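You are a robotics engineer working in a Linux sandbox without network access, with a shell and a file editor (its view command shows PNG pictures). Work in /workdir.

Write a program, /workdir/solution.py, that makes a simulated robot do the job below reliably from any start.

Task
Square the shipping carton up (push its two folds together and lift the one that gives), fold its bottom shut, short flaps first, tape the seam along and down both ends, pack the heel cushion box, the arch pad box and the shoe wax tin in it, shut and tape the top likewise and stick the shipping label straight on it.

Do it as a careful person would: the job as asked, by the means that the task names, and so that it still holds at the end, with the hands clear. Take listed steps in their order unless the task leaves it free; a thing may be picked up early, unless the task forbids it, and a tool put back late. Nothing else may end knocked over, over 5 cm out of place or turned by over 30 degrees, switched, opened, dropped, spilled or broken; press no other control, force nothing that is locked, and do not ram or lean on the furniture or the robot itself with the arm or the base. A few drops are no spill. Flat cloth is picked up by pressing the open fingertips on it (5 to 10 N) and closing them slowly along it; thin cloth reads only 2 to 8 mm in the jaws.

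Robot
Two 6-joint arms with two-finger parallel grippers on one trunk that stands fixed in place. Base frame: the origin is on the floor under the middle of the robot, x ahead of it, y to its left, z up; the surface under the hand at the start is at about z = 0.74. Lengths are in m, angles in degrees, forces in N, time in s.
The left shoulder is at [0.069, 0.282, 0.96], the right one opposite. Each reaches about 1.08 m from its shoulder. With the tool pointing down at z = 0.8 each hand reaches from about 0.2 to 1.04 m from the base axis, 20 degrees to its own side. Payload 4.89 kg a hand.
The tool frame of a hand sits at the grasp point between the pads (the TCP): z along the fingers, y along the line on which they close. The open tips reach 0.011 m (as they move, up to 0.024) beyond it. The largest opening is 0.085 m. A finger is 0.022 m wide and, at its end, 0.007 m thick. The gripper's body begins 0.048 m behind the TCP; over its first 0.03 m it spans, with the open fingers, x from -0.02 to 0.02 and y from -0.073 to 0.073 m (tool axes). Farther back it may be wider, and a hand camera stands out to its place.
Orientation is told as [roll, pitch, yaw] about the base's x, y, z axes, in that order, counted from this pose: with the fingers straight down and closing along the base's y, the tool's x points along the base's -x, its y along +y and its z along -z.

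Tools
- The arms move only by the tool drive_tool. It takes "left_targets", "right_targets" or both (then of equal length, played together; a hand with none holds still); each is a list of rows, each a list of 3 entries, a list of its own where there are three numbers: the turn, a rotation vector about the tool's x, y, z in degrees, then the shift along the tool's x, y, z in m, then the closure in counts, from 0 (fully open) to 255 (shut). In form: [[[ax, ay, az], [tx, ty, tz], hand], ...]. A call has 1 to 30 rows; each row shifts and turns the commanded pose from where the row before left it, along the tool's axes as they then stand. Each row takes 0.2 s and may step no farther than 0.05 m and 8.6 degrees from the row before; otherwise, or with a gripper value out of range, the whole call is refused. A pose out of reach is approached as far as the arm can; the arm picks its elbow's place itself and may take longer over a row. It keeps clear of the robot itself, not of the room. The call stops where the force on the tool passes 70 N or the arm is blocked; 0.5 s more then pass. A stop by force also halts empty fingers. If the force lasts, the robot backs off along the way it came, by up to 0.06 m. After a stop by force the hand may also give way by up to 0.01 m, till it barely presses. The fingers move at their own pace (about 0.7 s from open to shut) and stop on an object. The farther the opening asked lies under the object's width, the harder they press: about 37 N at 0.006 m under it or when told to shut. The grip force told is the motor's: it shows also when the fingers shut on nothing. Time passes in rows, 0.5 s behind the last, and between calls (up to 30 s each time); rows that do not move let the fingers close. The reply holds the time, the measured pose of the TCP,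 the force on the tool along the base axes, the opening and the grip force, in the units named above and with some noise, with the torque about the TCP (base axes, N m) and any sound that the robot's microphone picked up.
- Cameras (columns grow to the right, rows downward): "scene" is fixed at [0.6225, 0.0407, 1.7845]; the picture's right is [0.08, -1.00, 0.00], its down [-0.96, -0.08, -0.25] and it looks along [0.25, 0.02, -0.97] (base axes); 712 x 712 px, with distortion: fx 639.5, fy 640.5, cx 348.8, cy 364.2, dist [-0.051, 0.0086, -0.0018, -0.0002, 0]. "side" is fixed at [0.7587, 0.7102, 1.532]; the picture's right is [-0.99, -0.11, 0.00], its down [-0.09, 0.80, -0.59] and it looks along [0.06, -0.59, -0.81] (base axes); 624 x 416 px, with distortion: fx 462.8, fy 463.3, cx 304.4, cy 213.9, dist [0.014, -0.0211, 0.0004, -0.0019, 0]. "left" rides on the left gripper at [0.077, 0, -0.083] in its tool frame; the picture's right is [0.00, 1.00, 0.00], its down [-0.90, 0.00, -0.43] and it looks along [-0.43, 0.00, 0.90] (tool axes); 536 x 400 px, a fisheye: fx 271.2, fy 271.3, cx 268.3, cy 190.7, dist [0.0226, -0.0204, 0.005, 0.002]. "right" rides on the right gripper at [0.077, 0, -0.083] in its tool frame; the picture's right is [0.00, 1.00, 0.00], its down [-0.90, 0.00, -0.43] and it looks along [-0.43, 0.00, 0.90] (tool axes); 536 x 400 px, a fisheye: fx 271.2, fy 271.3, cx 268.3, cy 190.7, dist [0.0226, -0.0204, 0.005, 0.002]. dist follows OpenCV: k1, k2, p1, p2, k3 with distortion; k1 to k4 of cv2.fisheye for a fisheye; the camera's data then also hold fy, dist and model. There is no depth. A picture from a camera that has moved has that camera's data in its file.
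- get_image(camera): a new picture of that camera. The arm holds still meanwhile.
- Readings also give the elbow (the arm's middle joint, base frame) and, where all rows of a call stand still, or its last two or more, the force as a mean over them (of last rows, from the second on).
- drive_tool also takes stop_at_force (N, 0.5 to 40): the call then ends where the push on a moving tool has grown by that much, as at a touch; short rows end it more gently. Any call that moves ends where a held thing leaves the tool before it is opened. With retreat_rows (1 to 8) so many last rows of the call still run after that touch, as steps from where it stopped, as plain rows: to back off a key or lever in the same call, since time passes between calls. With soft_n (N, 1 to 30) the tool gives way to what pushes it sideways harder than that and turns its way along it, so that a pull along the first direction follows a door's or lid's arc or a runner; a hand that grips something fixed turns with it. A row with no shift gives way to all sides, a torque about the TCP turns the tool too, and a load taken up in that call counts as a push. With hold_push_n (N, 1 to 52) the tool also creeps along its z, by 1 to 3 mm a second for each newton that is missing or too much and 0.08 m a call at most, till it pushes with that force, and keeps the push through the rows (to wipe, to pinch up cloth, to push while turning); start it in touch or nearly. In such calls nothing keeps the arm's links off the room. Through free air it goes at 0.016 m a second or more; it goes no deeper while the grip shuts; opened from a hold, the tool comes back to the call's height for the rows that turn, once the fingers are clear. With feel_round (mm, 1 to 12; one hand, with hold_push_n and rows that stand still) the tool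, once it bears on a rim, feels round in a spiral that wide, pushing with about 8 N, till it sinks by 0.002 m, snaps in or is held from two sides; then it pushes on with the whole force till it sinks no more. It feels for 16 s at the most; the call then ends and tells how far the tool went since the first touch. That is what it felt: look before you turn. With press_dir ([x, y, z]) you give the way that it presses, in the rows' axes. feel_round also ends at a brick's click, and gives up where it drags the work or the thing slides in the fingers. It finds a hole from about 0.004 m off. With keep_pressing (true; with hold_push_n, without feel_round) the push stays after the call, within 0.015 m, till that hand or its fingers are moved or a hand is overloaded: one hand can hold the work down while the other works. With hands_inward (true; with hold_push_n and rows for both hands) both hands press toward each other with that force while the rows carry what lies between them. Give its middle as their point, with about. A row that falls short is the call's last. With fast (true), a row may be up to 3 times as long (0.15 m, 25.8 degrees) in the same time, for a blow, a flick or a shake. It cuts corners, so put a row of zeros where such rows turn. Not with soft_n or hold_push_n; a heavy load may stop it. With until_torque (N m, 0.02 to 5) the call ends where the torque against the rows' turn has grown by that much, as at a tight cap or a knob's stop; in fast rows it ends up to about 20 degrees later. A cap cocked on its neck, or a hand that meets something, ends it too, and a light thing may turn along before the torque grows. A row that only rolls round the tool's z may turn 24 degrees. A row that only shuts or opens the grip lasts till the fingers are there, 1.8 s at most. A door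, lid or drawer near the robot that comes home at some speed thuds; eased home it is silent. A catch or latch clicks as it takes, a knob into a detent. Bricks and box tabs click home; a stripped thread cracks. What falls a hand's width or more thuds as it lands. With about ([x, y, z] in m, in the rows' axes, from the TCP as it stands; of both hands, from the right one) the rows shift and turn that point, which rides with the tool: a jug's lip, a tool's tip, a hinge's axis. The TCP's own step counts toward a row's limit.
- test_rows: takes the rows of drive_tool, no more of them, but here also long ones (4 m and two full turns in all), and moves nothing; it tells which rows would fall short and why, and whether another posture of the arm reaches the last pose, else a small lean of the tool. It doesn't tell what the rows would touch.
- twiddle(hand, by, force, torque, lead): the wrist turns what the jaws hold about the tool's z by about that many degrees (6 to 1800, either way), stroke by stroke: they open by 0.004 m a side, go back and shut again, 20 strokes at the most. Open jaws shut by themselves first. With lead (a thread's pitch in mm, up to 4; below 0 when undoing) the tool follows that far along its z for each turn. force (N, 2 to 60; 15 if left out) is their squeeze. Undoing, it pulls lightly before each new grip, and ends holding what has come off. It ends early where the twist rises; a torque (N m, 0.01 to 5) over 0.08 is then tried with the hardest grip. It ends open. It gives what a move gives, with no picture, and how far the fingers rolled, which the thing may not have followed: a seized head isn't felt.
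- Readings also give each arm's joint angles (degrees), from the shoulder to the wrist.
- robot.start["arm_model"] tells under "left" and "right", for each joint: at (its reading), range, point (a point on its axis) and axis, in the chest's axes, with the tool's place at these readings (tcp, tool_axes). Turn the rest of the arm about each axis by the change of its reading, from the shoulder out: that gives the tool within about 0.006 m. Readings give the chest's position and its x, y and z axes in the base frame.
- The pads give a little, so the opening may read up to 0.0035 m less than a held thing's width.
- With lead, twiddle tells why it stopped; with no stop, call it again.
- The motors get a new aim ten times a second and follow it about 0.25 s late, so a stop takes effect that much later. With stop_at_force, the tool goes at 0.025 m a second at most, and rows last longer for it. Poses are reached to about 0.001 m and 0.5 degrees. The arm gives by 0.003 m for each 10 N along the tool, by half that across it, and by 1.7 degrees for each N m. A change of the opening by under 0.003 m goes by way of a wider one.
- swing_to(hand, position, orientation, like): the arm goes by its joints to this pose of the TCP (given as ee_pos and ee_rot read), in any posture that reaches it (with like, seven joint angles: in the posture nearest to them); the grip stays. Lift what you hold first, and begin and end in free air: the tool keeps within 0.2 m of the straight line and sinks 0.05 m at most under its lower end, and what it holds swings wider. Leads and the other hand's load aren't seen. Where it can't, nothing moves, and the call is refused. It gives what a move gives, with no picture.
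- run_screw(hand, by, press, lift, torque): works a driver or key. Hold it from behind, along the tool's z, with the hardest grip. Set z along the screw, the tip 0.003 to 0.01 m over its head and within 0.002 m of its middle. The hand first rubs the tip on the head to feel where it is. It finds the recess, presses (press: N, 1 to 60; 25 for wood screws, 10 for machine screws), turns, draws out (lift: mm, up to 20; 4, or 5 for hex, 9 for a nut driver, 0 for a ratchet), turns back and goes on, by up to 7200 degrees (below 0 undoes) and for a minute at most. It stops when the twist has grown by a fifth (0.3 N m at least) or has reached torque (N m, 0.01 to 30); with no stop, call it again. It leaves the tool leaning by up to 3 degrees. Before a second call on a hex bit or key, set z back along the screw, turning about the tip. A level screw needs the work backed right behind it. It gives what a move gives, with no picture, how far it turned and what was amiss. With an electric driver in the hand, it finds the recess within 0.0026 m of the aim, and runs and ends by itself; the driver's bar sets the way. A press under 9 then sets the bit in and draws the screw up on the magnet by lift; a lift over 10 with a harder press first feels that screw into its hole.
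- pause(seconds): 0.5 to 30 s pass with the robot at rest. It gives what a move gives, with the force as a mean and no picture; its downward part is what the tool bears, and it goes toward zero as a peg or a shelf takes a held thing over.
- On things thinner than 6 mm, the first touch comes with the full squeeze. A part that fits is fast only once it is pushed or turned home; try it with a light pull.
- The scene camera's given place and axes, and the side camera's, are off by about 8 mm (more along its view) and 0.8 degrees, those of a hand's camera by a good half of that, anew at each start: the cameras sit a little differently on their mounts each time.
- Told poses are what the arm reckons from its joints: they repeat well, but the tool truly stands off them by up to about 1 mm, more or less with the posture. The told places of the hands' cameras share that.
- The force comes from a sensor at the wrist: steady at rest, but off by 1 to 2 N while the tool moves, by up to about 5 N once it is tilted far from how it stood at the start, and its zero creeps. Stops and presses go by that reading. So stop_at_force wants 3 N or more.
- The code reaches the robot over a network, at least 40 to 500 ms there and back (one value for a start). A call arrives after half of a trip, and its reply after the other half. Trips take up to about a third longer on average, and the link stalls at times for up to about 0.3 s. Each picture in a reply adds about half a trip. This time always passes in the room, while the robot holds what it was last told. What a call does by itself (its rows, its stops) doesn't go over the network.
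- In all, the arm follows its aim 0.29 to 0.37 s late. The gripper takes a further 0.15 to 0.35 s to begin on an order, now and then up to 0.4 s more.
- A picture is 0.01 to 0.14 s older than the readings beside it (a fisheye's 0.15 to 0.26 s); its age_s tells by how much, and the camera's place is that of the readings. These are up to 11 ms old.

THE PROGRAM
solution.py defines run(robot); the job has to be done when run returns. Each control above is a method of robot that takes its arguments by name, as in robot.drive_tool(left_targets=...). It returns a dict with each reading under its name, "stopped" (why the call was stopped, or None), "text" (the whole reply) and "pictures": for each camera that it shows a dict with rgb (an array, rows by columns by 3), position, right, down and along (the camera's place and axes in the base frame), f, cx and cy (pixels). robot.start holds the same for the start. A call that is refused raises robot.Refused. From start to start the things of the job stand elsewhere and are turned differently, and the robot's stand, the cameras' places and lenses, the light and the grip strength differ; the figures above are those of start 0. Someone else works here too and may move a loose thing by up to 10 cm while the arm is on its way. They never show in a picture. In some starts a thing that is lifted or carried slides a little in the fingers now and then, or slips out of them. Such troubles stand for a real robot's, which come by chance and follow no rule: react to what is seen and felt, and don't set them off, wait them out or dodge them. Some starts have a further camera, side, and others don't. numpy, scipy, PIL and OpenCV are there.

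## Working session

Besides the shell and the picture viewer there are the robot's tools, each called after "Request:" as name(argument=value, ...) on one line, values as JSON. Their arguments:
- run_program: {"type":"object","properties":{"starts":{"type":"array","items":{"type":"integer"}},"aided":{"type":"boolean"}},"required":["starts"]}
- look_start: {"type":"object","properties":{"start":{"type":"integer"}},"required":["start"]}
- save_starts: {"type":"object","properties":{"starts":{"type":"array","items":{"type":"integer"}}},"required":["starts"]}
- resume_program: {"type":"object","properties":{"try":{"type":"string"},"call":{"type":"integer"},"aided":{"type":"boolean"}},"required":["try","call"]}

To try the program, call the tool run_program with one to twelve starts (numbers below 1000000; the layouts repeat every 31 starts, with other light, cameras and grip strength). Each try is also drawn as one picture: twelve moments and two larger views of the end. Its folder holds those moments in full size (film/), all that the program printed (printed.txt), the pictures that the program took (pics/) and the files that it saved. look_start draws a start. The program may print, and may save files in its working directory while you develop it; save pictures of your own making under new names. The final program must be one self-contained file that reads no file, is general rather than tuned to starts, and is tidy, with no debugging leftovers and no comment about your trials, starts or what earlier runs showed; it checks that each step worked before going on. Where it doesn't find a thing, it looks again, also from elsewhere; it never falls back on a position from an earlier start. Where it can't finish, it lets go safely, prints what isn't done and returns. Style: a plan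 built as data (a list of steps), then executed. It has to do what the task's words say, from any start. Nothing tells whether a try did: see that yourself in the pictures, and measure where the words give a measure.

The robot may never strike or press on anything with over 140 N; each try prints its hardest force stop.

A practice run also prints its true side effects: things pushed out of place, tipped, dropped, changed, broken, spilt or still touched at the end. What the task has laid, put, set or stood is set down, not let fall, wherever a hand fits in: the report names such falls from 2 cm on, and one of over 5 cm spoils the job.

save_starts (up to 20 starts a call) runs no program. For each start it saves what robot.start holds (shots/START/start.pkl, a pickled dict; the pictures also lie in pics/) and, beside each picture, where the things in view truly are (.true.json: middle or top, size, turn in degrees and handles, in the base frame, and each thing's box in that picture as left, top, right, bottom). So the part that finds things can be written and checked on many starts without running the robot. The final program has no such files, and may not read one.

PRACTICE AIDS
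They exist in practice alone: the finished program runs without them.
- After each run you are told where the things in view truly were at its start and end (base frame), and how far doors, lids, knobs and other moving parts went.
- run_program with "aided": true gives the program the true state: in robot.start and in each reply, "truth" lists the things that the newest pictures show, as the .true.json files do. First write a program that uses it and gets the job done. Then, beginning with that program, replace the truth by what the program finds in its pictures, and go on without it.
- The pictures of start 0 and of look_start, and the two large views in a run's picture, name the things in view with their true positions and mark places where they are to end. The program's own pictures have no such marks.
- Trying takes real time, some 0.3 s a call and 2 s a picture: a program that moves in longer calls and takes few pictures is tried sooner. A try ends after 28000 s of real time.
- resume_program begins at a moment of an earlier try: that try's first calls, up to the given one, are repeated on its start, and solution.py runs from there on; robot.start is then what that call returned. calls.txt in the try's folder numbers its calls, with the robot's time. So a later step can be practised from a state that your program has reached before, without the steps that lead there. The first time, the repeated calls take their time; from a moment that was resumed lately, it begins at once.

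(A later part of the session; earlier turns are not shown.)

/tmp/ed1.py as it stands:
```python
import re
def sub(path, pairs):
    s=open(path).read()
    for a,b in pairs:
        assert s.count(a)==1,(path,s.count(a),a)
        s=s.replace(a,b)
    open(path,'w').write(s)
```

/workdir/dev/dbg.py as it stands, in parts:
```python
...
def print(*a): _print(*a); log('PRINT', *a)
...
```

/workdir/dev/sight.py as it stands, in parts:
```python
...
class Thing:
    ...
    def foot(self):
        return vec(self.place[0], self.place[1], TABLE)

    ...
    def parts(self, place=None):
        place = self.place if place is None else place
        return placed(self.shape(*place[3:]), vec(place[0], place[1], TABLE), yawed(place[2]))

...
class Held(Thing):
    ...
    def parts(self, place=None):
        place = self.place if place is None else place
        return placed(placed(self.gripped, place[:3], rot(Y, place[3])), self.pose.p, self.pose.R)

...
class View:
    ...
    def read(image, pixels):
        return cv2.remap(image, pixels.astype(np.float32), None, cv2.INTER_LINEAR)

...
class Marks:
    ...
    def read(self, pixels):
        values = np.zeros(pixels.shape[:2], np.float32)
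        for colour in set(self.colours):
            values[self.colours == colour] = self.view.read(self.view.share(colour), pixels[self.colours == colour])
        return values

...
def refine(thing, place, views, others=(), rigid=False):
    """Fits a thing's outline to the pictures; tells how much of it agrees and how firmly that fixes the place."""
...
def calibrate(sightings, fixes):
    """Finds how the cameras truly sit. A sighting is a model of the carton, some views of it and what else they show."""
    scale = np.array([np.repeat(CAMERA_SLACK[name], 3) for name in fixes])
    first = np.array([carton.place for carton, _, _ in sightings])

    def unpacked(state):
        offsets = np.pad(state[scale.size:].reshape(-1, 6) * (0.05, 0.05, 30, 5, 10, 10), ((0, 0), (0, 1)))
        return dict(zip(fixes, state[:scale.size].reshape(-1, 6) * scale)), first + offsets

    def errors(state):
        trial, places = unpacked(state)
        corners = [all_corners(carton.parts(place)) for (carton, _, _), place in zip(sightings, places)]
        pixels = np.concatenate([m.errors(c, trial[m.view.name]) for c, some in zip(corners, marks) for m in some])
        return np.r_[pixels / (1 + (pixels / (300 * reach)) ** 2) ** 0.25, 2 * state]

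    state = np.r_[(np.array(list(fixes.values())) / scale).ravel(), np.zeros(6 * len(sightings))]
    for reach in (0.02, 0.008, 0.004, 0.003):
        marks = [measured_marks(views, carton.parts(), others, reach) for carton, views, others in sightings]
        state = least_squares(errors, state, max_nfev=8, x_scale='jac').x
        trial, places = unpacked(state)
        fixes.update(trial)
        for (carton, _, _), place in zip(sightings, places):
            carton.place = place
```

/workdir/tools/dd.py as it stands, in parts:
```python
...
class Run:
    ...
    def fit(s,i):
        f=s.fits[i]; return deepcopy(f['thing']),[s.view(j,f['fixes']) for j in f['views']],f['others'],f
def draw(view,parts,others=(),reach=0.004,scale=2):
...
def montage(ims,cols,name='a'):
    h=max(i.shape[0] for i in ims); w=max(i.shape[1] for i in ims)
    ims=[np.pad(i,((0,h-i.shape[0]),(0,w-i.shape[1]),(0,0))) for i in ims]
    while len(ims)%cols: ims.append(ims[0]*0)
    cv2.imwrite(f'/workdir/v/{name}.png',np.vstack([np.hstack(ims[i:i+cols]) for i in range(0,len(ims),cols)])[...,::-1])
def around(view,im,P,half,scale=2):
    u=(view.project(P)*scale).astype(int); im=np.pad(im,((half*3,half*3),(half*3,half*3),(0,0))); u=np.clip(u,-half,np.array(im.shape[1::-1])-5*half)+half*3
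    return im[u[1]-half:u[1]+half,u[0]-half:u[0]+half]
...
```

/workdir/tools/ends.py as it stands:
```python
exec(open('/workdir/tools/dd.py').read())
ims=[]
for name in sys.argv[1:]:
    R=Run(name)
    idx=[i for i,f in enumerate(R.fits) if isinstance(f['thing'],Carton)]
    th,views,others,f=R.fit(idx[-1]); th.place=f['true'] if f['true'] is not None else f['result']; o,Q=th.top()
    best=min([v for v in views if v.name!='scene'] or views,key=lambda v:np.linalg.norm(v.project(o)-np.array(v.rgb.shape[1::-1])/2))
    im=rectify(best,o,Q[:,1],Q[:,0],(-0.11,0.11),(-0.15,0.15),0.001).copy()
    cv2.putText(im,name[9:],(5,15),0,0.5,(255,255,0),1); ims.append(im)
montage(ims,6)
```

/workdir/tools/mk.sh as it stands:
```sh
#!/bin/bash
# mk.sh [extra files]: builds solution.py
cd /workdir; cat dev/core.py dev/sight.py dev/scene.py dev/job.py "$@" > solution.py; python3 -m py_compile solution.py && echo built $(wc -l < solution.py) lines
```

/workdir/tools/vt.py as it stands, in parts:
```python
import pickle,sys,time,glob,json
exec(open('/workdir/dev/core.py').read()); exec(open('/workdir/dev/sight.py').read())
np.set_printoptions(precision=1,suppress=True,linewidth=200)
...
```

```bash
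cd /workdir && cat > /tmp/e.py <<'EOF'
exec(open('/tmp/ed1.py').read().split('\nsub(')[0])
sub('/workdir/dev/sight.py',[("""    for reach in (0.02, 0.008, 0.004, 0.003):
        marks = [measured""","""    for reach in [0.04] * (len(sightings) == 1) + [0.02, 0.008, 0.004, 0.003]:
        marks = [measured""")])
EOF
python3 /tmp/e.py; sed -n '/def locate/,/return/p' dev/dbg.py | head -40; cat > /tmp/b3.py <<'EOF'
exec(open('/workdir/tools/dd.py').read())
ims=[]
for name,i in (('054_start199',43),('055_start200',40),('055_start212',47),('055_start236',40),('055_start236',43),('055_start212',50)):
    R=Run(name); th,views,others,f=R.fit(i)
    print(name,th.name,[ (v.name,)+tuple(np.round(refine(th,th.place,[v],others,True)[1:],2)) for v in views])
    ims+=[around(views[0],draw(views[0],th.parts(),others,scale=1),th.foot(),200,1),draw(views[1],th.parts(),others,scale=1)]
montage(ims,4)
EOF
python3 /tmp/b3.py
```

```text
def locate(self, thing, views, *a, **k):
    D['last'] = []; before = thing.place.copy(); c0 = time.process_time()
    rec = dict(call=D['n'], thing=deepcopy(thing), views=[v.index for v in views], others=self.others(thing), fixes=deepcopy(self.fixes), args=(a, k))
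    ok = _locate(self, thing, views, *a, **k)
    tp = true_place(thing); rec.update(true=tp, result=thing.place.copy(), ok=ok); D['fits'].append(rec)
    fit = next((f for f in D['last'] if np.array_equal(f.place[:3], thing.place[:3])), None) or max(D['last'], key=lambda f: f.share)
    out = '   %s#%d %s %s %s | sh %.2f fm %.0f n %d fits %d cpu %.1f' % ('loc' if ok else 'NOTFOUND', len(D['fits']) - 1, thing.name[:9], mm(thing.place[:2]), nn(thing.place[2:] * ([1, 1000, 1][:len(thing.place) - 2] if len(thing.place) in (4, 5) else 1)), fit.share, fit.firmness, fit.seen, len(D['last']), time.process_time() - c0)
    bad = False
    if tp is not None:
        e = thing.place - tp; out += ' | err %s %s' % (mm(e[:2]), nn(e[2:6] if isinstance(thing, Carton) else e[2:3]))
        bad = np.linalg.norm(e[:2]) > 0.007 or abs(e[2]) > 4 or (isinstance(thing, Carton) and (abs(e[3]) > 6 or np.abs(e[4:6]).max() > 25))
        if isinstance(thing, Carton): out += ' ' + tell()
        if bad: out += ' BAD'
        if FALLBACK and (bad or (not ok and not k.get('region'))): thing.place = tp; ok = True; out += ' ->truth'
    if bad or not ok or isinstance(thing, Carton) or not any(thing is t for t in self.things) or np.linalg.norm(thing.place[:2] - before[:2]) > 0.003: log(out)
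    return ok
054_start199 shoe wax tin [('scene', np.float64(0.87), np.float64(15.68), np.float64(47.0)), ('left', np.float64(1.0), np.float64(22.28), np.float64(66.0))]
055_start200 shoe wax tin [('scene', np.float64(1.0), np.float64(16.68), np.float64(36.0)), ('left', np.float64(1.0), np.float64(22.59), np.float64(66.0))]
055_start212 shoe wax tin [('scene', np.float64(0.89), np.float64(22.27), np.float64(63.0)), ('left', np.float64(0.91), np.float64(20.76), np.float64(66.0))]
055_start236 shoe wax tin [('scene', np.float64(0.83), np.float64(13.25), np.float64(54.0)), ('left', np.float64(1.0), np.float64(22.59), np.float64(66.0))]
055_start236 shoe wax tin [('scene', np.float64(0.86), np.float64(18.89), np.float64(64.0)), ('left', np.float64(1.0), np.float64(22.46), np.float64(66.0))]
055_start212 shoe wax tin [('scene', np.float64(0.81), np.float64(20.55), np.float64(59.0)), ('left', np.float64(0.91), np.float64(20.59), np.float64(66.0))]
```

```bash
cd /workdir && tools/mk.sh dev/dbg.py && python3 tools/ends.py $(cd runs; ls -d 055* | grep -v 189)
```

```text
built 2127 lines
```

View /workdir/v/a.png

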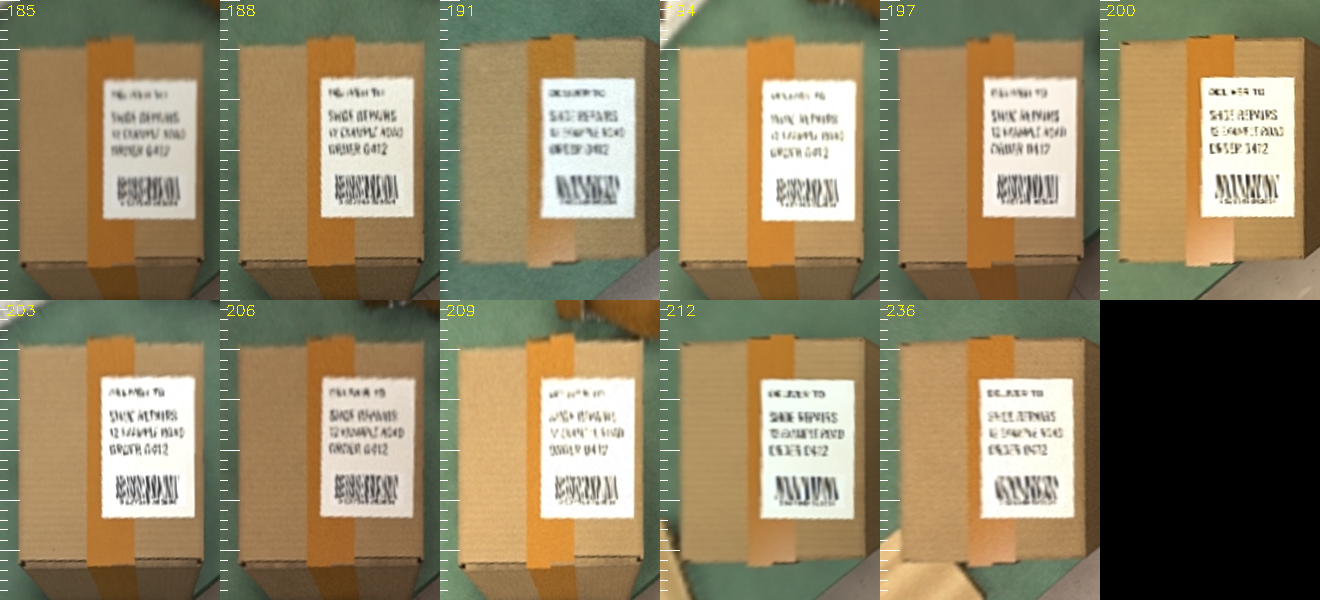

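Request:
run_program(starts=[189,223,226,229,232,235,238,241,244,247,250,253])

```text
start 189: the program ran to its end; ended at 810 s after 374 calls; force stops 0; side effects: none; picture: runs/056_start189/film.png
truly, at the start (base frame, m): shipping carton middle [0.788, 0.02, 0.742], turned -90.0 degrees; heel cushion box middle [0.92, 0.336, 0.767], turned 138.0 degrees; shipping carton inside top [0.743, 0.02, 0.833], turned -90.0 degrees; arch pad box middle [0.867, 0.277, 0.764], turned 138.0 degrees; shoe wax tin middle [0.814, 0.218, 0.761], turned 138.0 degrees; shipping label middle [0.709, -0.39, 0.815], turned -90.0 degrees; label feeder middle [0.723, -0.39, 0.777], turned -90.0 degrees; shipping carton back bottom flap middle [0.692, -0.16, 0.752], turned to 0.0 degrees (shut 90.0, open 0.0); shipping carton back wall middle [0.788, -0.16, 0.752], turned to 178.0 degrees (shut 90.0, open 0.0); shipping carton back top flap middle [0.884, -0.16, 0.752], turned to 0.0 degrees (shut 90.0, open 0.0); shipping carton front bottom flap middle [0.692, 0.02, 0.742], turned to 0.0 degrees (shut 90.0, open 0.0); shipping carton left bottom flap middle [0.696, 0.04, 0.749], turned to 0.0 degrees (shut 90.0, open 0.0); red tape gun middle [0.888, -0.455, 0.769], turned 90.0 degrees
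truly, at the end (base frame, m): shipping carton middle [0.79, 0.0, 0.792], turned -38.0 degrees; heel cushion box middle [0.725, -0.026, 0.765], turned 52.0 degrees; shipping carton inside top [0.733, -0.072, 0.748], turned -38.0 degrees; arch pad box middle [0.777, -0.079, 0.762], turned 52.0 degrees; shoe wax tin middle [0.672, -0.095, 0.76], turned 144.0 degrees; shipping label middle [0.713, -0.105, 0.845], turned -129.0 degrees; label feeder middle [0.723, -0.39, 0.777], turned -90.0 degrees; shipping carton back top flap middle [0.709, -0.112, 0.843], turned to 90.0 degrees (shut 90.0, open 0.0); shipping carton back wall middle [0.681, -0.148, 0.792], turned to 92.1 degrees (shut 90.0, open 0.0); red tape gun middle [0.89, -0.455, 0.769], turned 89.0 degrees; shipping carton right top flap middle [0.786, -0.116, 0.839], turned to 89.9 degrees (shut 90.0, open 0.0); order board middle [0.868, 0.278, 0.744], turned 138.0 degrees; shipping carton right wall middle [0.823, -0.143, 0.792], turned to 87.9 degrees (shut 90.0, open 0.0)
truly, parts that move: shipping carton back bottom flap turns from 90 (shut) to 0 (open) degrees: 0 at the start, -0.8 to 90.3 on the way, 90 at the end; shipping carton back wall turns from 90 (shut) to 0 (open) degrees: 178 at the start, 48.4 to 178 on the way, 92.1 at the end; shipping carton back top flap turns from 90 (shut) to 0 (open) degrees: 0 at the start, -1.6 to 90.3 on the way, 90 at the end; shipping carton front bottom flap turns from 90 (shut) to 0 (open) degrees: 0 at the start, -1.4 to 90.3 on the way, 90 at the end; shipping carton left bottom flap turns from 90 (shut) to 0 (open) degrees: 0 at the start, 0 to 113.6 on the way, 89.7 at the end; shipping carton left wall turns from 90 (shut) to 0 (open) degrees: 2 at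 the start, 2 to 131.6 on the way, 87.9 at the end; shipping carton left top flap turns from 90 (shut) to 0 (open) degrees: 0 at the start, 0 to 112.6 on the way, 89.9 at the end; shipping carton front top flap turns from 90 (shut) to 0 (open) degrees: 0 at the start, -1 to 90.3 on the way, 90.1 at the end
The carton is packed, taped and labelled.

start 223: the program ran to its end; ended at 766 s after 389 calls; force stops 0; side effects: none; picture: runs/056_start223/film.png
truly, at the start (base frame, m): heel cushion box middle [0.754, 0.236, 0.767], turned -63.0 degrees; shipping carton inside top [0.743, 0.02, 0.833], turned -90.0 degrees; arch pad box middle [0.825, 0.272, 0.764], turned -63.0 degrees; shoe wax tin middle [0.895, 0.308, 0.761], turned -63.0 degrees; shipping label middle [0.709, -0.39, 0.815], turned -90.0 degrees; shipping carton back bottom flap middle [0.692, -0.16, 0.752], turned to 0.0 degrees (shut 90.0, open 0.0); shipping carton right bottom flap middle [0.696, -0.18, 0.745], turned to -0.0 degrees (shut 90.0, open 0.0); shipping carton back wall middle [0.788, -0.16, 0.752], turned to 178.0 degrees (shut 90.0, open 0.0); label feeder middle [0.723, -0.39, 0.777], turned -90.0 degrees; shipping carton front bottom flap middle [0.692, 0.02, 0.742], turned to 0.0 degrees (shut 90.0, open 0.0); shipping carton left bottom flap middle [0.696, 0.04, 0.749], turned to 0.0 degrees (shut 90.0, open 0.0); shipping carton back top flap middle [0.884, -0.16, 0.752], turned to 0.0 degrees (shut 90.0, open 0.0); shipping carton right top flap middle [0.88, -0.18, 0.745], turned to -0.0 degrees (shut 90.0, open 0.0); shipping carton left wall middle [0.788, 0.04, 0.749], turned to 2.0 degrees (shut 90.0, open 0.0); red tape gun middle [0.888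, -0.455, 0.769], turned 90.0 degrees
truly, at the end (base frame, m): shipping carton middle [0.791, -0.002, 0.792], turned -39.0 degrees; heel cushion box middle [0.726, -0.027, 0.765], turned -129.0 degrees; shipping carton inside top [0.733, -0.073, 0.748], turned -39.0 degrees; arch pad box middle [0.775, -0.08, 0.762], turned -129.0 degrees; shoe wax tin middle [0.67, -0.095, 0.76], turned -58.0 degrees; shipping label middle [0.712, -0.104, 0.845], turned -129.0 degrees; label feeder middle [0.723, -0.39, 0.777], turned -90.0 degrees; shipping carton back top flap middle [0.705, -0.111, 0.843], turned to 90.1 degrees (shut 90.0, open 0.0); shipping carton back wall middle [0.677, -0.146, 0.792], turned to 90.9 degrees (shut 90.0, open 0.0); red tape gun middle [0.887, -0.455, 0.769], turned 89.0 degrees; order board middle [0.823, 0.271, 0.744], turned -63.0 degrees; shipping carton right top flap middle [0.785, -0.116, 0.839], turned to 89.9 degrees (shut 90.0, open 0.0); shipping carton right wall middle [0.82, -0.145, 0.792], turned to 89.1 degrees (shut 90.0, open 0.0)
truly, parts that move: shipping carton back bottom flap turns from 90 (shut) to 0 (open) degrees: 0 at the start, 0 to 90.3 on the way, 90 at the end; shipping carton right bottom flap turns from 90 (shut) to 0 (open) degrees: -0 at the start, -0 to 123.8 on the way, 89.7 at the end; shipping carton back wall turns from 90 (shut) to 0 (open) degrees: 178 at the start, 48.9 to 178 on the way, 90.9 at the end; shipping carton front bottom flap turns from 90 (shut) to 0 (open) degrees: 0 at the start, 0 to 90.3 on the way, 90 at the end; shipping carton left bottom flap turns from 90 (shut) to 0 (open) degrees: 0 at the start, 0 to 114.3 on the way, 89.7 at the end; shipping carton back top flap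 turns from 90 (shut) to 0 (open) degrees: 0 at the start, -1.7 to 90.3 on the way, 90.1 at the end; shipping carton right top flap turns from 90 (shut) to 0 (open) degrees: -0 at the start, -0 to 113.6 on the way, 89.9 at the end; shipping carton left wall turns from 90 (shut) to 0 (open) degrees: 2 at the start, 2 to 131.1 on the way, 89.1 at the end
The carton is packed, taped and labelled.

start 226: the program ran to its end; ended at 841 s after 385 calls; force stops 0; side effects: none; picture: runs/056_start226/film.png
truly, at the start (base frame, m): shipping carton middle [0.754, -0.005, 0.742], turned -96.0 degrees; heel cushion box middle [0.743, 0.345, 0.767], turned -134.0 degrees; shipping carton inside top [0.71, 0.0, 0.833], turned -96.0 degrees; arch pad box middle [0.8, 0.289, 0.764], turned -134.0 degrees; shoe wax tin middle [0.857, 0.234, 0.761], turned -134.0 degrees; shipping label middle [0.704, -0.373, 0.815], turned -110.0 degrees; shipping carton back bottom flap middle [0.639, -0.173, 0.752], turned to 0.0 degrees (shut 90.0, open 0.0); shipping carton back wall middle [0.735, -0.184, 0.752], turned to 178.0 degrees (shut 90.0, open 0.0); shipping carton right bottom flap middle [0.641, -0.194, 0.745], turned to -0.0 degrees (shut 90.0, open 0.0); shipping carton right wall middle [0.733, -0.204, 0.745], turned to 2.0 degrees (shut 90.0, open 0.0); shipping carton back top flap middle [0.831, -0.194, 0.752], turned to 0.0 degrees (shut 90.0, open 0.0); shipping carton right top flap middle [0.825, -0.213, 0.745], turned to -0.0 degrees (shut 90.0, open 0.0); label feeder middle [0.717, -0.378, 0.777], turned -110.0 degrees; shipping carton front bottom flap middle [0.658, 0.006, 0.742], turned to 0.0 degrees (shut 90.0, open 0.0);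 shipping carton left bottom flap middle [0.664, 0.025, 0.749], turned to 0.0 degrees (shut 90.0, open 0.0); shipping carton left wall middle [0.756, 0.015, 0.749], turned to 2.0 degrees (shut 90.0, open 0.0)
truly, at the end (base frame, m): shipping carton middle [0.797, 0.008, 0.792], turned -40.0 degrees; heel cushion box middle [0.727, -0.016, 0.765], turned -129.0 degrees; shipping carton inside top [0.738, -0.063, 0.748], turned -40.0 degrees; arch pad box middle [0.78, -0.068, 0.762], turned -130.0 degrees; shoe wax tin middle [0.675, -0.082, 0.76], turned -129.0 degrees; shipping label middle [0.714, -0.093, 0.845], turned -130.0 degrees; label feeder middle [0.717, -0.378, 0.777], turned -110.0 degrees; order board middle [0.799, 0.29, 0.744], turned -134.0 degrees; shipping carton back top flap middle [0.709, -0.099, 0.843], turned to 90.0 degrees (shut 90.0, open 0.0); red tape gun middle [0.886, -0.441, 0.769], turned 85.0 degrees; shipping carton back wall middle [0.68, -0.134, 0.792], turned to 90.3 degrees (shut 90.0, open 0.0); shipping carton right top flap middle [0.789, -0.105, 0.839], turned to 89.9 degrees (shut 90.0, open 0.0)
truly, parts that move: shipping carton back bottom flap turns from 90 (shut) to 0 (open) degrees: 0 at the start, 0 to 90.3 on the way, 90 at the end; shipping carton back wall turns from 90 (shut) to 0 (open) degrees: 178 at the start, 48.3 to 178 on the way, 90.3 at the end; shipping carton right bottom flap turns from 90 (shut) to 0 (open) degrees: -0 at the start, -0 to 124.4 on the way, 89.7 at the end; shipping carton right wall turns from 90 (shut) to 0 (open) degrees: 2 at the start, 2 to 131.7 on the way, 89.7 at the end; shipping carton back top flap turns from 90 (shut) to 0 (open) degrees: 0 at the start, -1.2 to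 90.3 on the way, 90 at the end; shipping carton right top flap turns from 90 (shut) to 0 (open) degrees: -0 at the start, -0 to 113.4 on the way, 89.9 at the end; shipping carton front bottom flap turns from 90 (shut) to 0 (open) degrees: 0 at the start, 0 to 90.3 on the way, 90 at the end; shipping carton left bottom flap turns from 90 (shut) to 0 (open) degrees: 0 at the start, 0 to 116.3 on the way, 89.7 at the end
The carton is packed, taped and labelled.

start 229: the program ran to its end; ended at 988 s after 441 calls; force stops 0; side effects: none; picture: runs/056_start229/film.png
truly, at the start (base frame, m): shipping carton middle [0.749, 0.076, 0.742], turned -73.0 degrees; heel cushion box middle [0.706, 0.305, 0.767], turned -59.0 degrees; shipping carton inside top [0.707, 0.063, 0.833], turned -73.0 degrees; arch pad box middle [0.774, 0.346, 0.764], turned -59.0 degrees; shoe wax tin middle [0.841, 0.387, 0.761], turned -59.0 degrees; shipping label middle [0.726, -0.387, 0.815], turned -89.0 degrees; shipping carton back bottom flap middle [0.71, -0.124, 0.752], turned to 0.0 degrees (shut 90.0, open 0.0); shipping carton right bottom flap middle [0.719, -0.142, 0.745], turned to -0.0 degrees (shut 90.0, open 0.0); shipping carton back wall middle [0.802, -0.096, 0.752], turned to 178.0 degrees (shut 90.0, open 0.0); shipping carton front bottom flap middle [0.657, 0.048, 0.742], turned to 0.0 degrees (shut 90.0, open 0.0); shipping carton left bottom flap middle [0.655, 0.068, 0.749], turned to 0.0 degrees (shut 90.0, open 0.0); shipping carton right wall middle [0.808, -0.116, 0.745], turned to 2.0 degrees (shut 90.0, open 0.0); order board middle [0.772, 0.345, 0.744], turned -59.0 degrees; shipping carton left wall middle [0.743, 0.095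, 0.749], turned to 2.0 degrees (shut 90.0, open 0.0); label feeder middle [0.74, -0.386, 0.777], turned -89.0 degrees; shipping carton back top flap middle [0.894, -0.068, 0.752], turned to 0.0 degrees (shut 90.0, open 0.0)
truly, at the end (base frame, m): shipping carton middle [0.794, 0.073, 0.792], turned -41.0 degrees; heel cushion box middle [0.726, 0.049, 0.765], turned -129.0 degrees; shipping carton inside top [0.734, 0.003, 0.748], turned -41.0 degrees; arch pad box middle [0.775, -0.002, 0.762], turned -132.0 degrees; shoe wax tin middle [0.672, -0.017, 0.76], turned -54.0 degrees; shipping label middle [0.726, -0.387, 0.815], turned -89.0 degrees; label feeder middle [0.74, -0.386, 0.777], turned -89.0 degrees; order board middle [0.772, 0.345, 0.744], turned -59.0 degrees; shipping carton back top flap middle [0.698, -0.039, 0.871], turned to 52.5 degrees (shut 90.0, open 0.0); shipping carton left top flap middle [0.684, 0.046, 0.841], turned to 87.7 degrees (shut 90.0, open 0.0); shipping carton left wall middle [0.65, 0.076, 0.792], turned to 89.8 degrees (shut 90.0, open 0.0)
truly, parts that move: shipping carton back bottom flap turns from 90 (shut) to 0 (open) degrees: 0 at the start, 0 to 90.3 on the way, 90 at the end; shipping carton right bottom flap turns from 90 (shut) to 0 (open) degrees: -0 at the start, -0 to 120.9 on the way, 89.7 at the end; shipping carton back wall turns from 90 (shut) to 0 (open) degrees: 178 at the start, 48.5 to 178 on the way, 90.2 at the end; shipping carton front bottom flap turns from 90 (shut) to 0 (open) degrees: 0 at the start, 0 to 90.3 on the way, 90 at the end; shipping carton left bottom flap turns from 90 (shut) to 0 (open) degrees: 0 at the start, 0 to 118.5 on the way, 89.7 at the end; shipping carton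 right wall turns from 90 (shut) to 0 (open) degrees: 2 at the start, 2 to 131.5 on the way, 89.8 at the end; shipping carton left wall turns from 90 (shut) to 0 (open) degrees: 2 at the start, 2 to 131.5 on the way, 89.8 at the end; shipping carton back top flap turns from 90 (shut) to 0 (open) degrees: 0 at the start, -1.5 to 90.3 on the way, 52.5 at the end
Trouble while trying to tape the bottom: a move was stopped in row 8 (right hand): the held thing left the tool.
Trouble while trying to tape the top: a move was stopped in row 23 (right hand): the held thing left the tool.
Trouble while trying to tape the top: the tape gun is not to be seen.
Trouble while trying to tape the top: the tape gun is not to be seen.
Trouble while trying to tape the top: the tape gun is not to be seen.
Trouble while trying to tape the top: the tape gun is not to be seen.
Trouble while trying to tape the top: the tape gun is not to be seen.
Not done: tape the top; put the gun back; check the top tape; peel the label off the feeder; stick the label on; check the label; take the hands away.

start 232: the program ran to its end; ended at 709 s after 369 calls; force stops 0; side effects: none; picture: runs/056_start232/film.png
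truly, at the start (base frame, m): shipping carton middle [0.788, 0.17, 0.742], turned -90.0 degrees; heel cushion box middle [0.881, 0.478, 0.767], turned 92.0 degrees; shipping carton inside top [0.743, 0.17, 0.833], turned -90.0 degrees; arch pad box middle [0.801, 0.475, 0.764], turned 92.0 degrees; shoe wax tin middle [0.722, 0.472, 0.761], turned 92.0 degrees; shipping label middle [0.709, -0.24, 0.815], turned -90.0 degrees; shipping carton back bottom flap middle [0.692, -0.01, 0.752], turned to 0.0 degrees (shut 90.0, open 0.0); label feeder middle [0.723, -0.24, 0.777], turned -90.0 degrees; shipping carton back wall middle [0.788, -0.01, 0.752], turned to 178.0 degrees (shut 90.0, open 0.0); order board middle [0.803, 0.475, 0.744], turned 92.0 degrees; shipping carton front bottom flap middle [0.692, 0.17, 0.742], turned to 0.0 degrees (shut 90.0, open 0.0); shipping carton left bottom flap middle [0.696, 0.19, 0.749], turned to 0.0 degrees (shut 90.0, open 0.0); shipping carton back top flap middle [0.884, -0.01, 0.752], turned to 0.0 degrees (shut 90.0, open 0.0); shipping carton left wall middle [0.788, 0.19, 0.749], turned to 2.0 degrees (shut 90.0, open 0.0)
truly, at the end (base frame, m): shipping carton middle [0.794, 0.122, 0.792], turned -40.0 degrees; heel cushion box middle [0.729, 0.097, 0.765], turned 50.0 degrees; shipping carton inside top [0.735, 0.052, 0.748], turned -40.0 degrees; arch pad box middle [0.777, 0.044, 0.762], turned 49.0 degrees; shoe wax tin middle [0.672, 0.03, 0.76], turned 97.0 degrees; shipping label middle [0.716, 0.019, 0.845], turned -130.0 degrees; label feeder middle [0.723, -0.24, 0.777], turned -90.0 degrees; order board middle [0.803, 0.475, 0.744], turned 92.0 degrees; shipping carton left top flap middle [0.688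, 0.093, 0.839], turned to 89.9 degrees (shut 90.0, open 0.0); shipping carton left wall middle [0.652, 0.121, 0.792], turned to 87.9 degrees (shut 90.0, open 0.0); red tape gun middle [0.885, -0.303, 0.769], turned 89.0 degrees; shipping carton front top flap middle [0.765, 0.087, 0.843], turned to 90.1 degrees (shut 90.0, open 0.0)
truly, parts that move: shipping carton back bottom flap turns from 90 (shut) to 0 (open) degrees: 0 at the start, -0.6 to 90.3 on the way, 90 at the end; shipping carton back wall turns from 90 (shut) to 0 (open) degrees: 178 at the start, 48.7 to 178 on the way, 92.1 at the end; shipping carton front bottom flap turns from 90 (shut) to 0 (open) degrees: 0 at the start, -1.1 to 90.3 on the way, 90 at the end; shipping carton left bottom flap turns from 90 (shut) to 0 (open) degrees: 0 at the start, 0 to 115.2 on the way, 89.7 at the end; shipping carton back top flap turns from 90 (shut) to 0 (open) degrees: 0 at the start, -1.5 to 90.3 on the way, 90 at the end; shipping carton left wall turns from 90 (shut) to 0 (open) degrees: 2 at the start, 2 to 131.3 on the way, 87.9 at the end; shipping carton left top flap turns from 90 (shut) to 0 (open) degrees: 0 at the start, 0 to 113.3 on the way, 89.9 at the end; shipping carton front top flap turns from 90 (shut) to 0 (open) degrees: 0 at the start, -0.9 to 90.3 on the way, 90.1 at the end
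The carton is packed, taped and labelled.

start 235: the program ran to its end; ended at 731 s after 386 calls; force stops 0; side effects: none; picture: runs/056_start235/film.png
truly, at the start (base frame, m): shipping carton middle [0.815, 0.251, 0.742], turned -78.0 degrees; heel cushion box middle [0.926, 0.434, 0.767], turned -6.0 degrees; shipping carton inside top [0.771, 0.241, 0.833], turned -78.0 degrees; arch pad box middle [0.935, 0.514, 0.764], turned -6.0 degrees; shoe wax tin middle [0.944, 0.592, 0.761], turned -6.0 degrees; shipping label middle [0.712, -0.153, 0.815], turned -79.0 degrees; label feeder middle [0.726, -0.15, 0.777], turned -79.0 degrees; shipping carton back bottom flap middle [0.759, 0.055, 0.752], turned to 0.0 degrees (shut 90.0, open 0.0); shipping carton right bottom flap middle [0.767, 0.036, 0.745], turned to -0.0 degrees (shut 90.0, open 0.0); shipping carton front bottom flap middle [0.721, 0.23, 0.742], turned to 0.0 degrees (shut 90.0, open 0.0); shipping carton left bottom flap middle [0.72, 0.251, 0.749], turned to 0.0 degrees (shut 90.0, open 0.0); shipping carton back wall middle [0.853, 0.075, 0.752], turned to 178.0 degrees (shut 90.0, open 0.0)
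truly, at the end (base frame, m): shipping carton middle [0.792, 0.216, 0.792], turned -40.0 degrees; heel cushion box middle [0.725, 0.192, 0.765], turned 50.0 degrees; shipping carton inside top [0.733, 0.145, 0.748], turned -40.0 degrees; arch pad box middle [0.775, 0.139, 0.762], turned 50.0 degrees; shoe wax tin middle [0.67, 0.125, 0.76], turned -62.0 degrees; shipping label middle [0.711, 0.113, 0.845], turned -130.0 degrees; shipping carton left top flap middle [0.685, 0.187, 0.839], turned to 89.9 degrees (shut 90.0, open 0.0); shipping carton left wall middle [0.649, 0.215, 0.792], turned to 88.4 degrees (shut 90.0, open 0.0); shipping carton front top flap middle [0.763, 0.181, 0.843], turned to 90.1 degrees (shut 90.0, open 0.0); shipping carton back top flap middle [0.707, 0.107, 0.843], turned to 90.1 degrees (shut 90.0, open 0.0); shipping carton left bottom flap middle [0.685, 0.187, 0.745], turned to 89.7 degrees (shut 90.0, open 0.0); label feeder middle [0.726, -0.15, 0.777], turned -79.0 degrees; shipping carton right top flap middle [0.785, 0.1, 0.839], turned to 89.9 degrees (shut 90.0, open 0.0); shipping carton front bottom flap middle [0.763, 0.181, 0.742], turned to 90.0 degrees (shut 90.0, open 0.0)
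truly, parts that move: shipping carton back bottom flap turns from 90 (shut) to 0 (open) degrees: 0 at the start, 0 to 90.3 on the way, 90 at the end; shipping carton right bottom flap turns from 90 (shut) to 0 (open) degrees: -0 at the start, -0 to 125 on the way, 89.7 at the end; shipping carton front bottom flap turns from 90 (shut) to 0 (open) degrees: 0 at the start, 0 to 90.3 on the way, 90 at the end; shipping carton left bottom flap turns from 90 (shut) to 0 (open) degrees: 0 at the start, 0 to 113.6 on the way, 89.7 at the end; shipping carton back wall turns from 90 (shut) to 0 (open) degrees: 178 at the start, 48.8 to 178 on the way, 91.6 at the end; shipping carton left wall turns from 90 (shut) to 0 (open) degrees: 2 at the start, 2 to 131.2 on the way, 88.4 at the end; shipping carton left top flap turns from 90 (shut) to 0 (open) degrees: 0 at the start, 0 to 113.2 on the way, 89.9 at the end; shipping carton front top flap turns from 90 (shut) to 0 (open) degrees: 0 at the start, -1.1 to 90.3 on the way, 90.1 at the end
The carton is packed, taped and labelled.

start 238: the program ran to its end; ended at 825 s after 387 calls; force stops 0; side effects: none; picture: runs/056_start238/film.png
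truly, at the start (base frame, m): heel cushion box middle [0.964, 0.239, 0.767], turned 46.0 degrees; shipping carton inside top [0.781, 0.024, 0.833], turned -99.0 degrees; arch pad box middle [0.906, 0.294, 0.764], turned 46.0 degrees; shoe wax tin middle [0.848, 0.349, 0.761], turned 46.0 degrees; shipping label middle [0.714, -0.342, 0.815], turned -102.0 degrees; shipping carton back bottom flap middle [0.703, -0.146, 0.752], turned to 0.0 degrees (shut 90.0, open 0.0); shipping carton right bottom flap middle [0.704, -0.167, 0.745], turned to -0.0 degrees (shut 90.0, open 0.0); label feeder middle [0.727, -0.345, 0.777], turned -102.0 degrees; shipping carton back wall middle [0.798, -0.161, 0.752], turned to 178.0 degrees (shut 90.0, open 0.0); shipping carton front bottom flap middle [0.73, 0.032, 0.742], turned to 0.0 degrees (shut 90.0, open 0.0); shipping carton left bottom flap middle [0.737, 0.051, 0.749], turned to 0.0 degrees (shut 90.0, open 0.0); shipping carton left wall middle [0.828, 0.037, 0.749], turned to 2.0 degrees (shut 90.0, open 0.0); shipping carton back top flap middle [0.894, -0.175, 0.752], turned to 0.0 degrees (shut 90.0, open 0.0); order board middle [0.907, 0.293, 0.744], turned 46.0 degrees
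truly, at the end (base frame, m): shipping carton middle [0.788, 0.066, 0.792], turned -37.0 degrees; heel cushion box middle [0.725, 0.038, 0.765], turned -127.0 degrees; shipping carton inside top [0.732, -0.007, 0.748], turned -37.0 degrees; arch pad box middle [0.777, -0.012, 0.762], turned 53.0 degrees; shoe wax tin middle [0.672, -0.031, 0.76], turned 54.0 degrees; shipping label middle [0.715, -0.04, 0.845], turned -128.0 degrees; label feeder middle [0.727, -0.345, 0.777], turned -102.0 degrees; red tape gun middle [0.89, -0.444, 0.769], turned 89.0 degrees; shipping carton back wall middle [0.681, -0.083, 0.792], turned to 92.0 degrees (shut 90.0, open 0.0)
truly, parts that move: shipping carton back bottom flap turns from 90 (shut) to 0 (open) degrees: 0 at the start, -0.8 to 90.3 on the way, 90 at the end; shipping carton right bottom flap turns from 90 (shut) to 0 (open) degrees: -0 at the start, -0 to 124.3 on the way, 89.7 at the end; shipping carton back wall turns from 90 (shut) to 0 (open) degrees: 178 at the start, 48.7 to 178 on the way, 92 at the end; shipping carton front bottom flap turns from 90 (shut) to 0 (open) degrees: 0 at the start, -1.4 to 90.3 on the way, 90 at the end; shipping carton left bottom flap turns from 90 (shut) to 0 (open) degrees: 0 at the start, 0 to 114.9 on the way, 89.7 at the end; shipping carton left wall turns from 90 (shut) to 0 (open) degrees: 2 at the start, 2 to 131.3 on the way, 88 at the end; shipping carton back top flap turns from 90 (shut) to 0 (open) degrees: 0 at the start, -2.1 to 90.3 on the way, 90 at the end; shipping carton left top flap turns from 90 (shut) to 0 (open) degrees: 0 at the start, 0 to 113.3 on the way, 89.9 at the end
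The carton is packed, taped and labelled.

start 241: the program ran to its end; ended at 733 s after 389 calls; force stops 0; side effects: none; picture: runs/056_start241/film.png
truly, at the start (base frame, m): heel cushion box middle [0.818, 0.618, 0.767], turned 130.0 degrees; shipping carton inside top [0.79, 0.27, 0.833], turned -103.0 degrees; arch pad box middle [0.757, 0.566, 0.764], turned 130.0 degrees; shoe wax tin middle [0.697, 0.516, 0.761], turned 130.0 degrees; shipping label middle [0.715, -0.129, 0.815], turned -55.0 degrees; order board middle [0.759, 0.568, 0.744], turned 130.0 degrees; label feeder middle [0.726, -0.122, 0.777], turned -55.0 degrees; shipping carton left bottom flap middle [0.748, 0.3, 0.749], turned to 0.0 degrees (shut 90.0, open 0.0); shipping carton front bottom flap middle [0.74, 0.282, 0.742], turned to 0.0 degrees (shut 90.0, open 0.0); shipping carton right bottom flap middle [0.697, 0.086, 0.745], turned to -0.0 degrees (shut 90.0, open 0.0); shipping carton back bottom flap middle [0.698, 0.107, 0.752], turned to 0.0 degrees (shut 90.0, open 0.0); shipping carton left wall middle [0.838, 0.279, 0.749], turned to 2.0 degrees (shut 90.0, open 0.0); shipping carton right wall middle [0.787, 0.065, 0.745], turned to 2.0 degrees (shut 90.0, open 0.0); shipping carton back wall middle [0.792, 0.084, 0.752], turned to 178.0 degrees (shut 90.0, open 0.0)
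truly, at the end (base frame, m): shipping carton middle [0.792, 0.228, 0.792], turned -40.0 degrees; heel cushion box middle [0.725, 0.201, 0.765], turned 51.0 degrees; shipping carton inside top [0.733, 0.157, 0.748], turned -40.0 degrees; arch pad box middle [0.775, 0.15, 0.762], turned 50.0 degrees; shoe wax tin middle [0.672, 0.137, 0.76], turned 134.0 degrees; shipping label middle [0.712, 0.125, 0.845], turned -130.0 degrees; shipping carton left top flap middle [0.685, 0.199, 0.839], turned to 89.9 degrees (shut 90.0, open 0.0); shipping carton left wall middle [0.649, 0.228, 0.792], turned to 88.5 degrees (shut 90.0, open 0.0); shipping carton front top flap middle [0.763, 0.193, 0.843], turned to 90.1 degrees (shut 90.0, open 0.0); order board middle [0.759, 0.568, 0.744], turned 130.0 degrees; shipping carton back top flap middle [0.707, 0.119, 0.843], turned to 90.1 degrees (shut 90.0, open 0.0); shipping carton left bottom flap middle [0.685, 0.199, 0.745], turned to 89.7 degrees (shut 90.0, open 0.0); shipping carton right top flap middle [0.785, 0.113, 0.839], turned to 89.9 degrees (shut 90.0, open 0.0); shipping carton front bottom flap middle [0.763, 0.193, 0.742], turned to 90.0 degrees (shut 90.0, open 0.0); label feeder middle [0.726, -0.122, 0.777], turned -55.0 degrees; shipping carton back wall middle [0.678, 0.084, 0.792], turned to 91.5 degrees (shut 90.0, open 0.0)
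truly, parts that move: shipping carton left bottom flap turns from 90 (shut) to 0 (open) degrees: 0 at the start, 0 to 114.7 on the way, 89.7 at the end; shipping carton front bottom flap turns from 90 (shut) to 0 (open) degrees: 0 at the start, 0 to 90.3 on the way, 90 at the end; shipping carton right bottom flap turns from 90 (shut) to 0 (open) degrees: -0 at the start, -0 to 124.4 on the way, 89.7 at the end; shipping carton back bottom flap turns from 90 (shut) to 0 (open) degrees: 0 at the start, 0 to 90.3 on the way, 90 at the end; shipping carton left wall turns from 90 (shut) to 0 (open) degrees: 2 at the start, 2 to 131.7 on the way, 88.5 at the end; shipping carton right wall turns from 90 (shut) to 0 (open) degrees: 2 at the start, 2 to 131.7 on the way, 88.5 at the end; shipping carton back wall turns from 90 (shut) to 0 (open) degrees: 178 at the start, 48.3 to 178 on the way, 91.5 at the end; shipping carton left top flap turns from 90 (shut) to 0 (open) degrees: 0 at the start, 0 to 113.2 on the way, 89.9 at the end
The carton is packed, taped and labelled.

start 244: the program ran to its end; ended at 874 s after 384 calls; force stops 0; side effects: none; picture: runs/056_start244/film.png
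truly, at the start (base frame, m): shipping carton middle [0.837, 0.052, 0.742], turned -87.0 degrees; heel cushion box middle [0.879, 0.239, 0.767], turned 4.0 degrees; shipping carton inside top [0.793, 0.049, 0.833], turned -87.0 degrees; arch pad box middle [0.873, 0.319, 0.764], turned 4.0 degrees; shoe wax tin middle [0.867, 0.398, 0.761], turned 4.0 degrees; shipping label middle [0.724, -0.323, 0.815], turned -77.0 degrees; shipping carton back bottom flap middle [0.75, -0.133, 0.752], turned to 0.0 degrees (shut 90.0, open 0.0); shipping carton right bottom flap middle [0.754, -0.153, 0.745], turned to -0.0 degrees (shut 90.0, open 0.0); label feeder middle [0.738, -0.319, 0.777], turned -77.0 degrees; shipping carton front bottom flap middle [0.741, 0.047, 0.742], turned to 0.0 degrees (shut 90.0, open 0.0); shipping carton left bottom flap middle [0.744, 0.067, 0.749], turned to 0.0 degrees (shut 90.0, open 0.0); shipping carton back wall middle [0.846, -0.128, 0.752], turned to 178.0 degrees (shut 90.0, open 0.0); order board middle [0.873, 0.317, 0.744], turned 4.0 degrees
truly, at the end (base frame, m): shipping carton middle [0.795, 0.051, 0.792], turned -39.0 degrees; heel cushion box middle [0.727, 0.026, 0.765], turned 52.0 degrees; shipping carton inside top [0.736, -0.02, 0.748], turned -39.0 degrees; arch pad box middle [0.777, -0.026, 0.762], turned 51.0 degrees; shoe wax tin middle [0.675, -0.041, 0.76], turned 10.0 degrees; shipping label middle [0.714, -0.053, 0.845], turned -130.0 degrees; label feeder middle [0.738, -0.319, 0.777], turned -77.0 degrees; order board middle [0.873, 0.317, 0.744], turned 4.0 degrees; shipping carton back wall middle [0.68, -0.093, 0.792], turned to 90.8 degrees (shut 90.0, open 0.0); shipping carton back top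 flap middle [0.709, -0.057, 0.843], turned to 90.0 degrees (shut 90.0, open 0.0)
truly, parts that move: shipping carton back bottom flap turns from 90 (shut) to 0 (open) degrees: 0 at the start, 0 to 90.3 on the way, 90 at the end; shipping carton right bottom flap turns from 90 (shut) to 0 (open) degrees: -0 at the start, -0 to 121.7 on the way, 89.7 at the end; shipping carton front bottom flap turns from 90 (shut) to 0 (open) degrees: 0 at the start, -2.5 to 90.3 on the way, 90 at the end; shipping carton left bottom flap turns from 90 (shut) to 0 (open) degrees: 0 at the start, 0 to 117 on the way, 89.7 at the end; shipping carton back wall turns from 90 (shut) to 0 (open) degrees: 178 at the start, 47 to 178 on the way, 90.8 at the end; shipping carton left wall turns from 90 (shut) to 0 (open) degrees: 2 at the start, 2 to 133 on the way, 89.2 at the end; shipping carton left top flap turns from 90 (shut) to 0 (open) degrees: 0 at the start, 0 to 114.5 on the way, 89.8 at the end; shipping carton front top flap turns from 90 (shut) to 0 (open) degrees: 0 at the start, -1.3 to 90.3 on the way, 90.1 at the end
The carton is packed, taped and labelled.

start 247: the program ran to its end; ended at 892 s after 384 calls; force stops 0; side effects: none; picture: runs/056_start247/film.png
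truly, at the start (base frame, m): shipping carton middle [0.832, -0.003, 0.742], turned -86.0 degrees; heel cushion box middle [0.933, 0.338, 0.767], turned 147.0 degrees; shipping carton inside top [0.787, -0.006, 0.833], turned -86.0 degrees; arch pad box middle [0.889, 0.271, 0.764], turned 147.0 degrees; shoe wax tin middle [0.846, 0.205, 0.761], turned 147.0 degrees; shipping label middle [0.672, -0.383, 0.815], turned -85.0 degrees; shipping carton back bottom flap middle [0.75, -0.19, 0.752], turned to 0.0 degrees (shut 90.0, open 0.0); shipping carton right bottom flap middle [0.755, -0.209, 0.745], turned to -0.0 degrees (shut 90.0, open 0.0); label feeder middle [0.686, -0.381, 0.777], turned -85.0 degrees; shipping carton front bottom flap middle [0.736, -0.01, 0.742], turned to 0.0 degrees (shut 90.0, open 0.0); shipping carton left bottom flap middle [0.738, 0.01, 0.749], turned to 0.0 degrees (shut 90.0, open 0.0); shipping carton back wall middle [0.846, -0.182, 0.752], turned to 178.0 degrees (shut 90.0, open 0.0); order board middle [0.89, 0.273, 0.744], turned 147.0 degrees; shipping carton right wall middle [0.847, -0.202, 0.745], turned to 2.0 degrees (shut 90.0, open 0.0); shipping carton left wall middle [0.83, 0.017, 0.749], turned to 2.0 degrees (shut 90.0, open 0.0)
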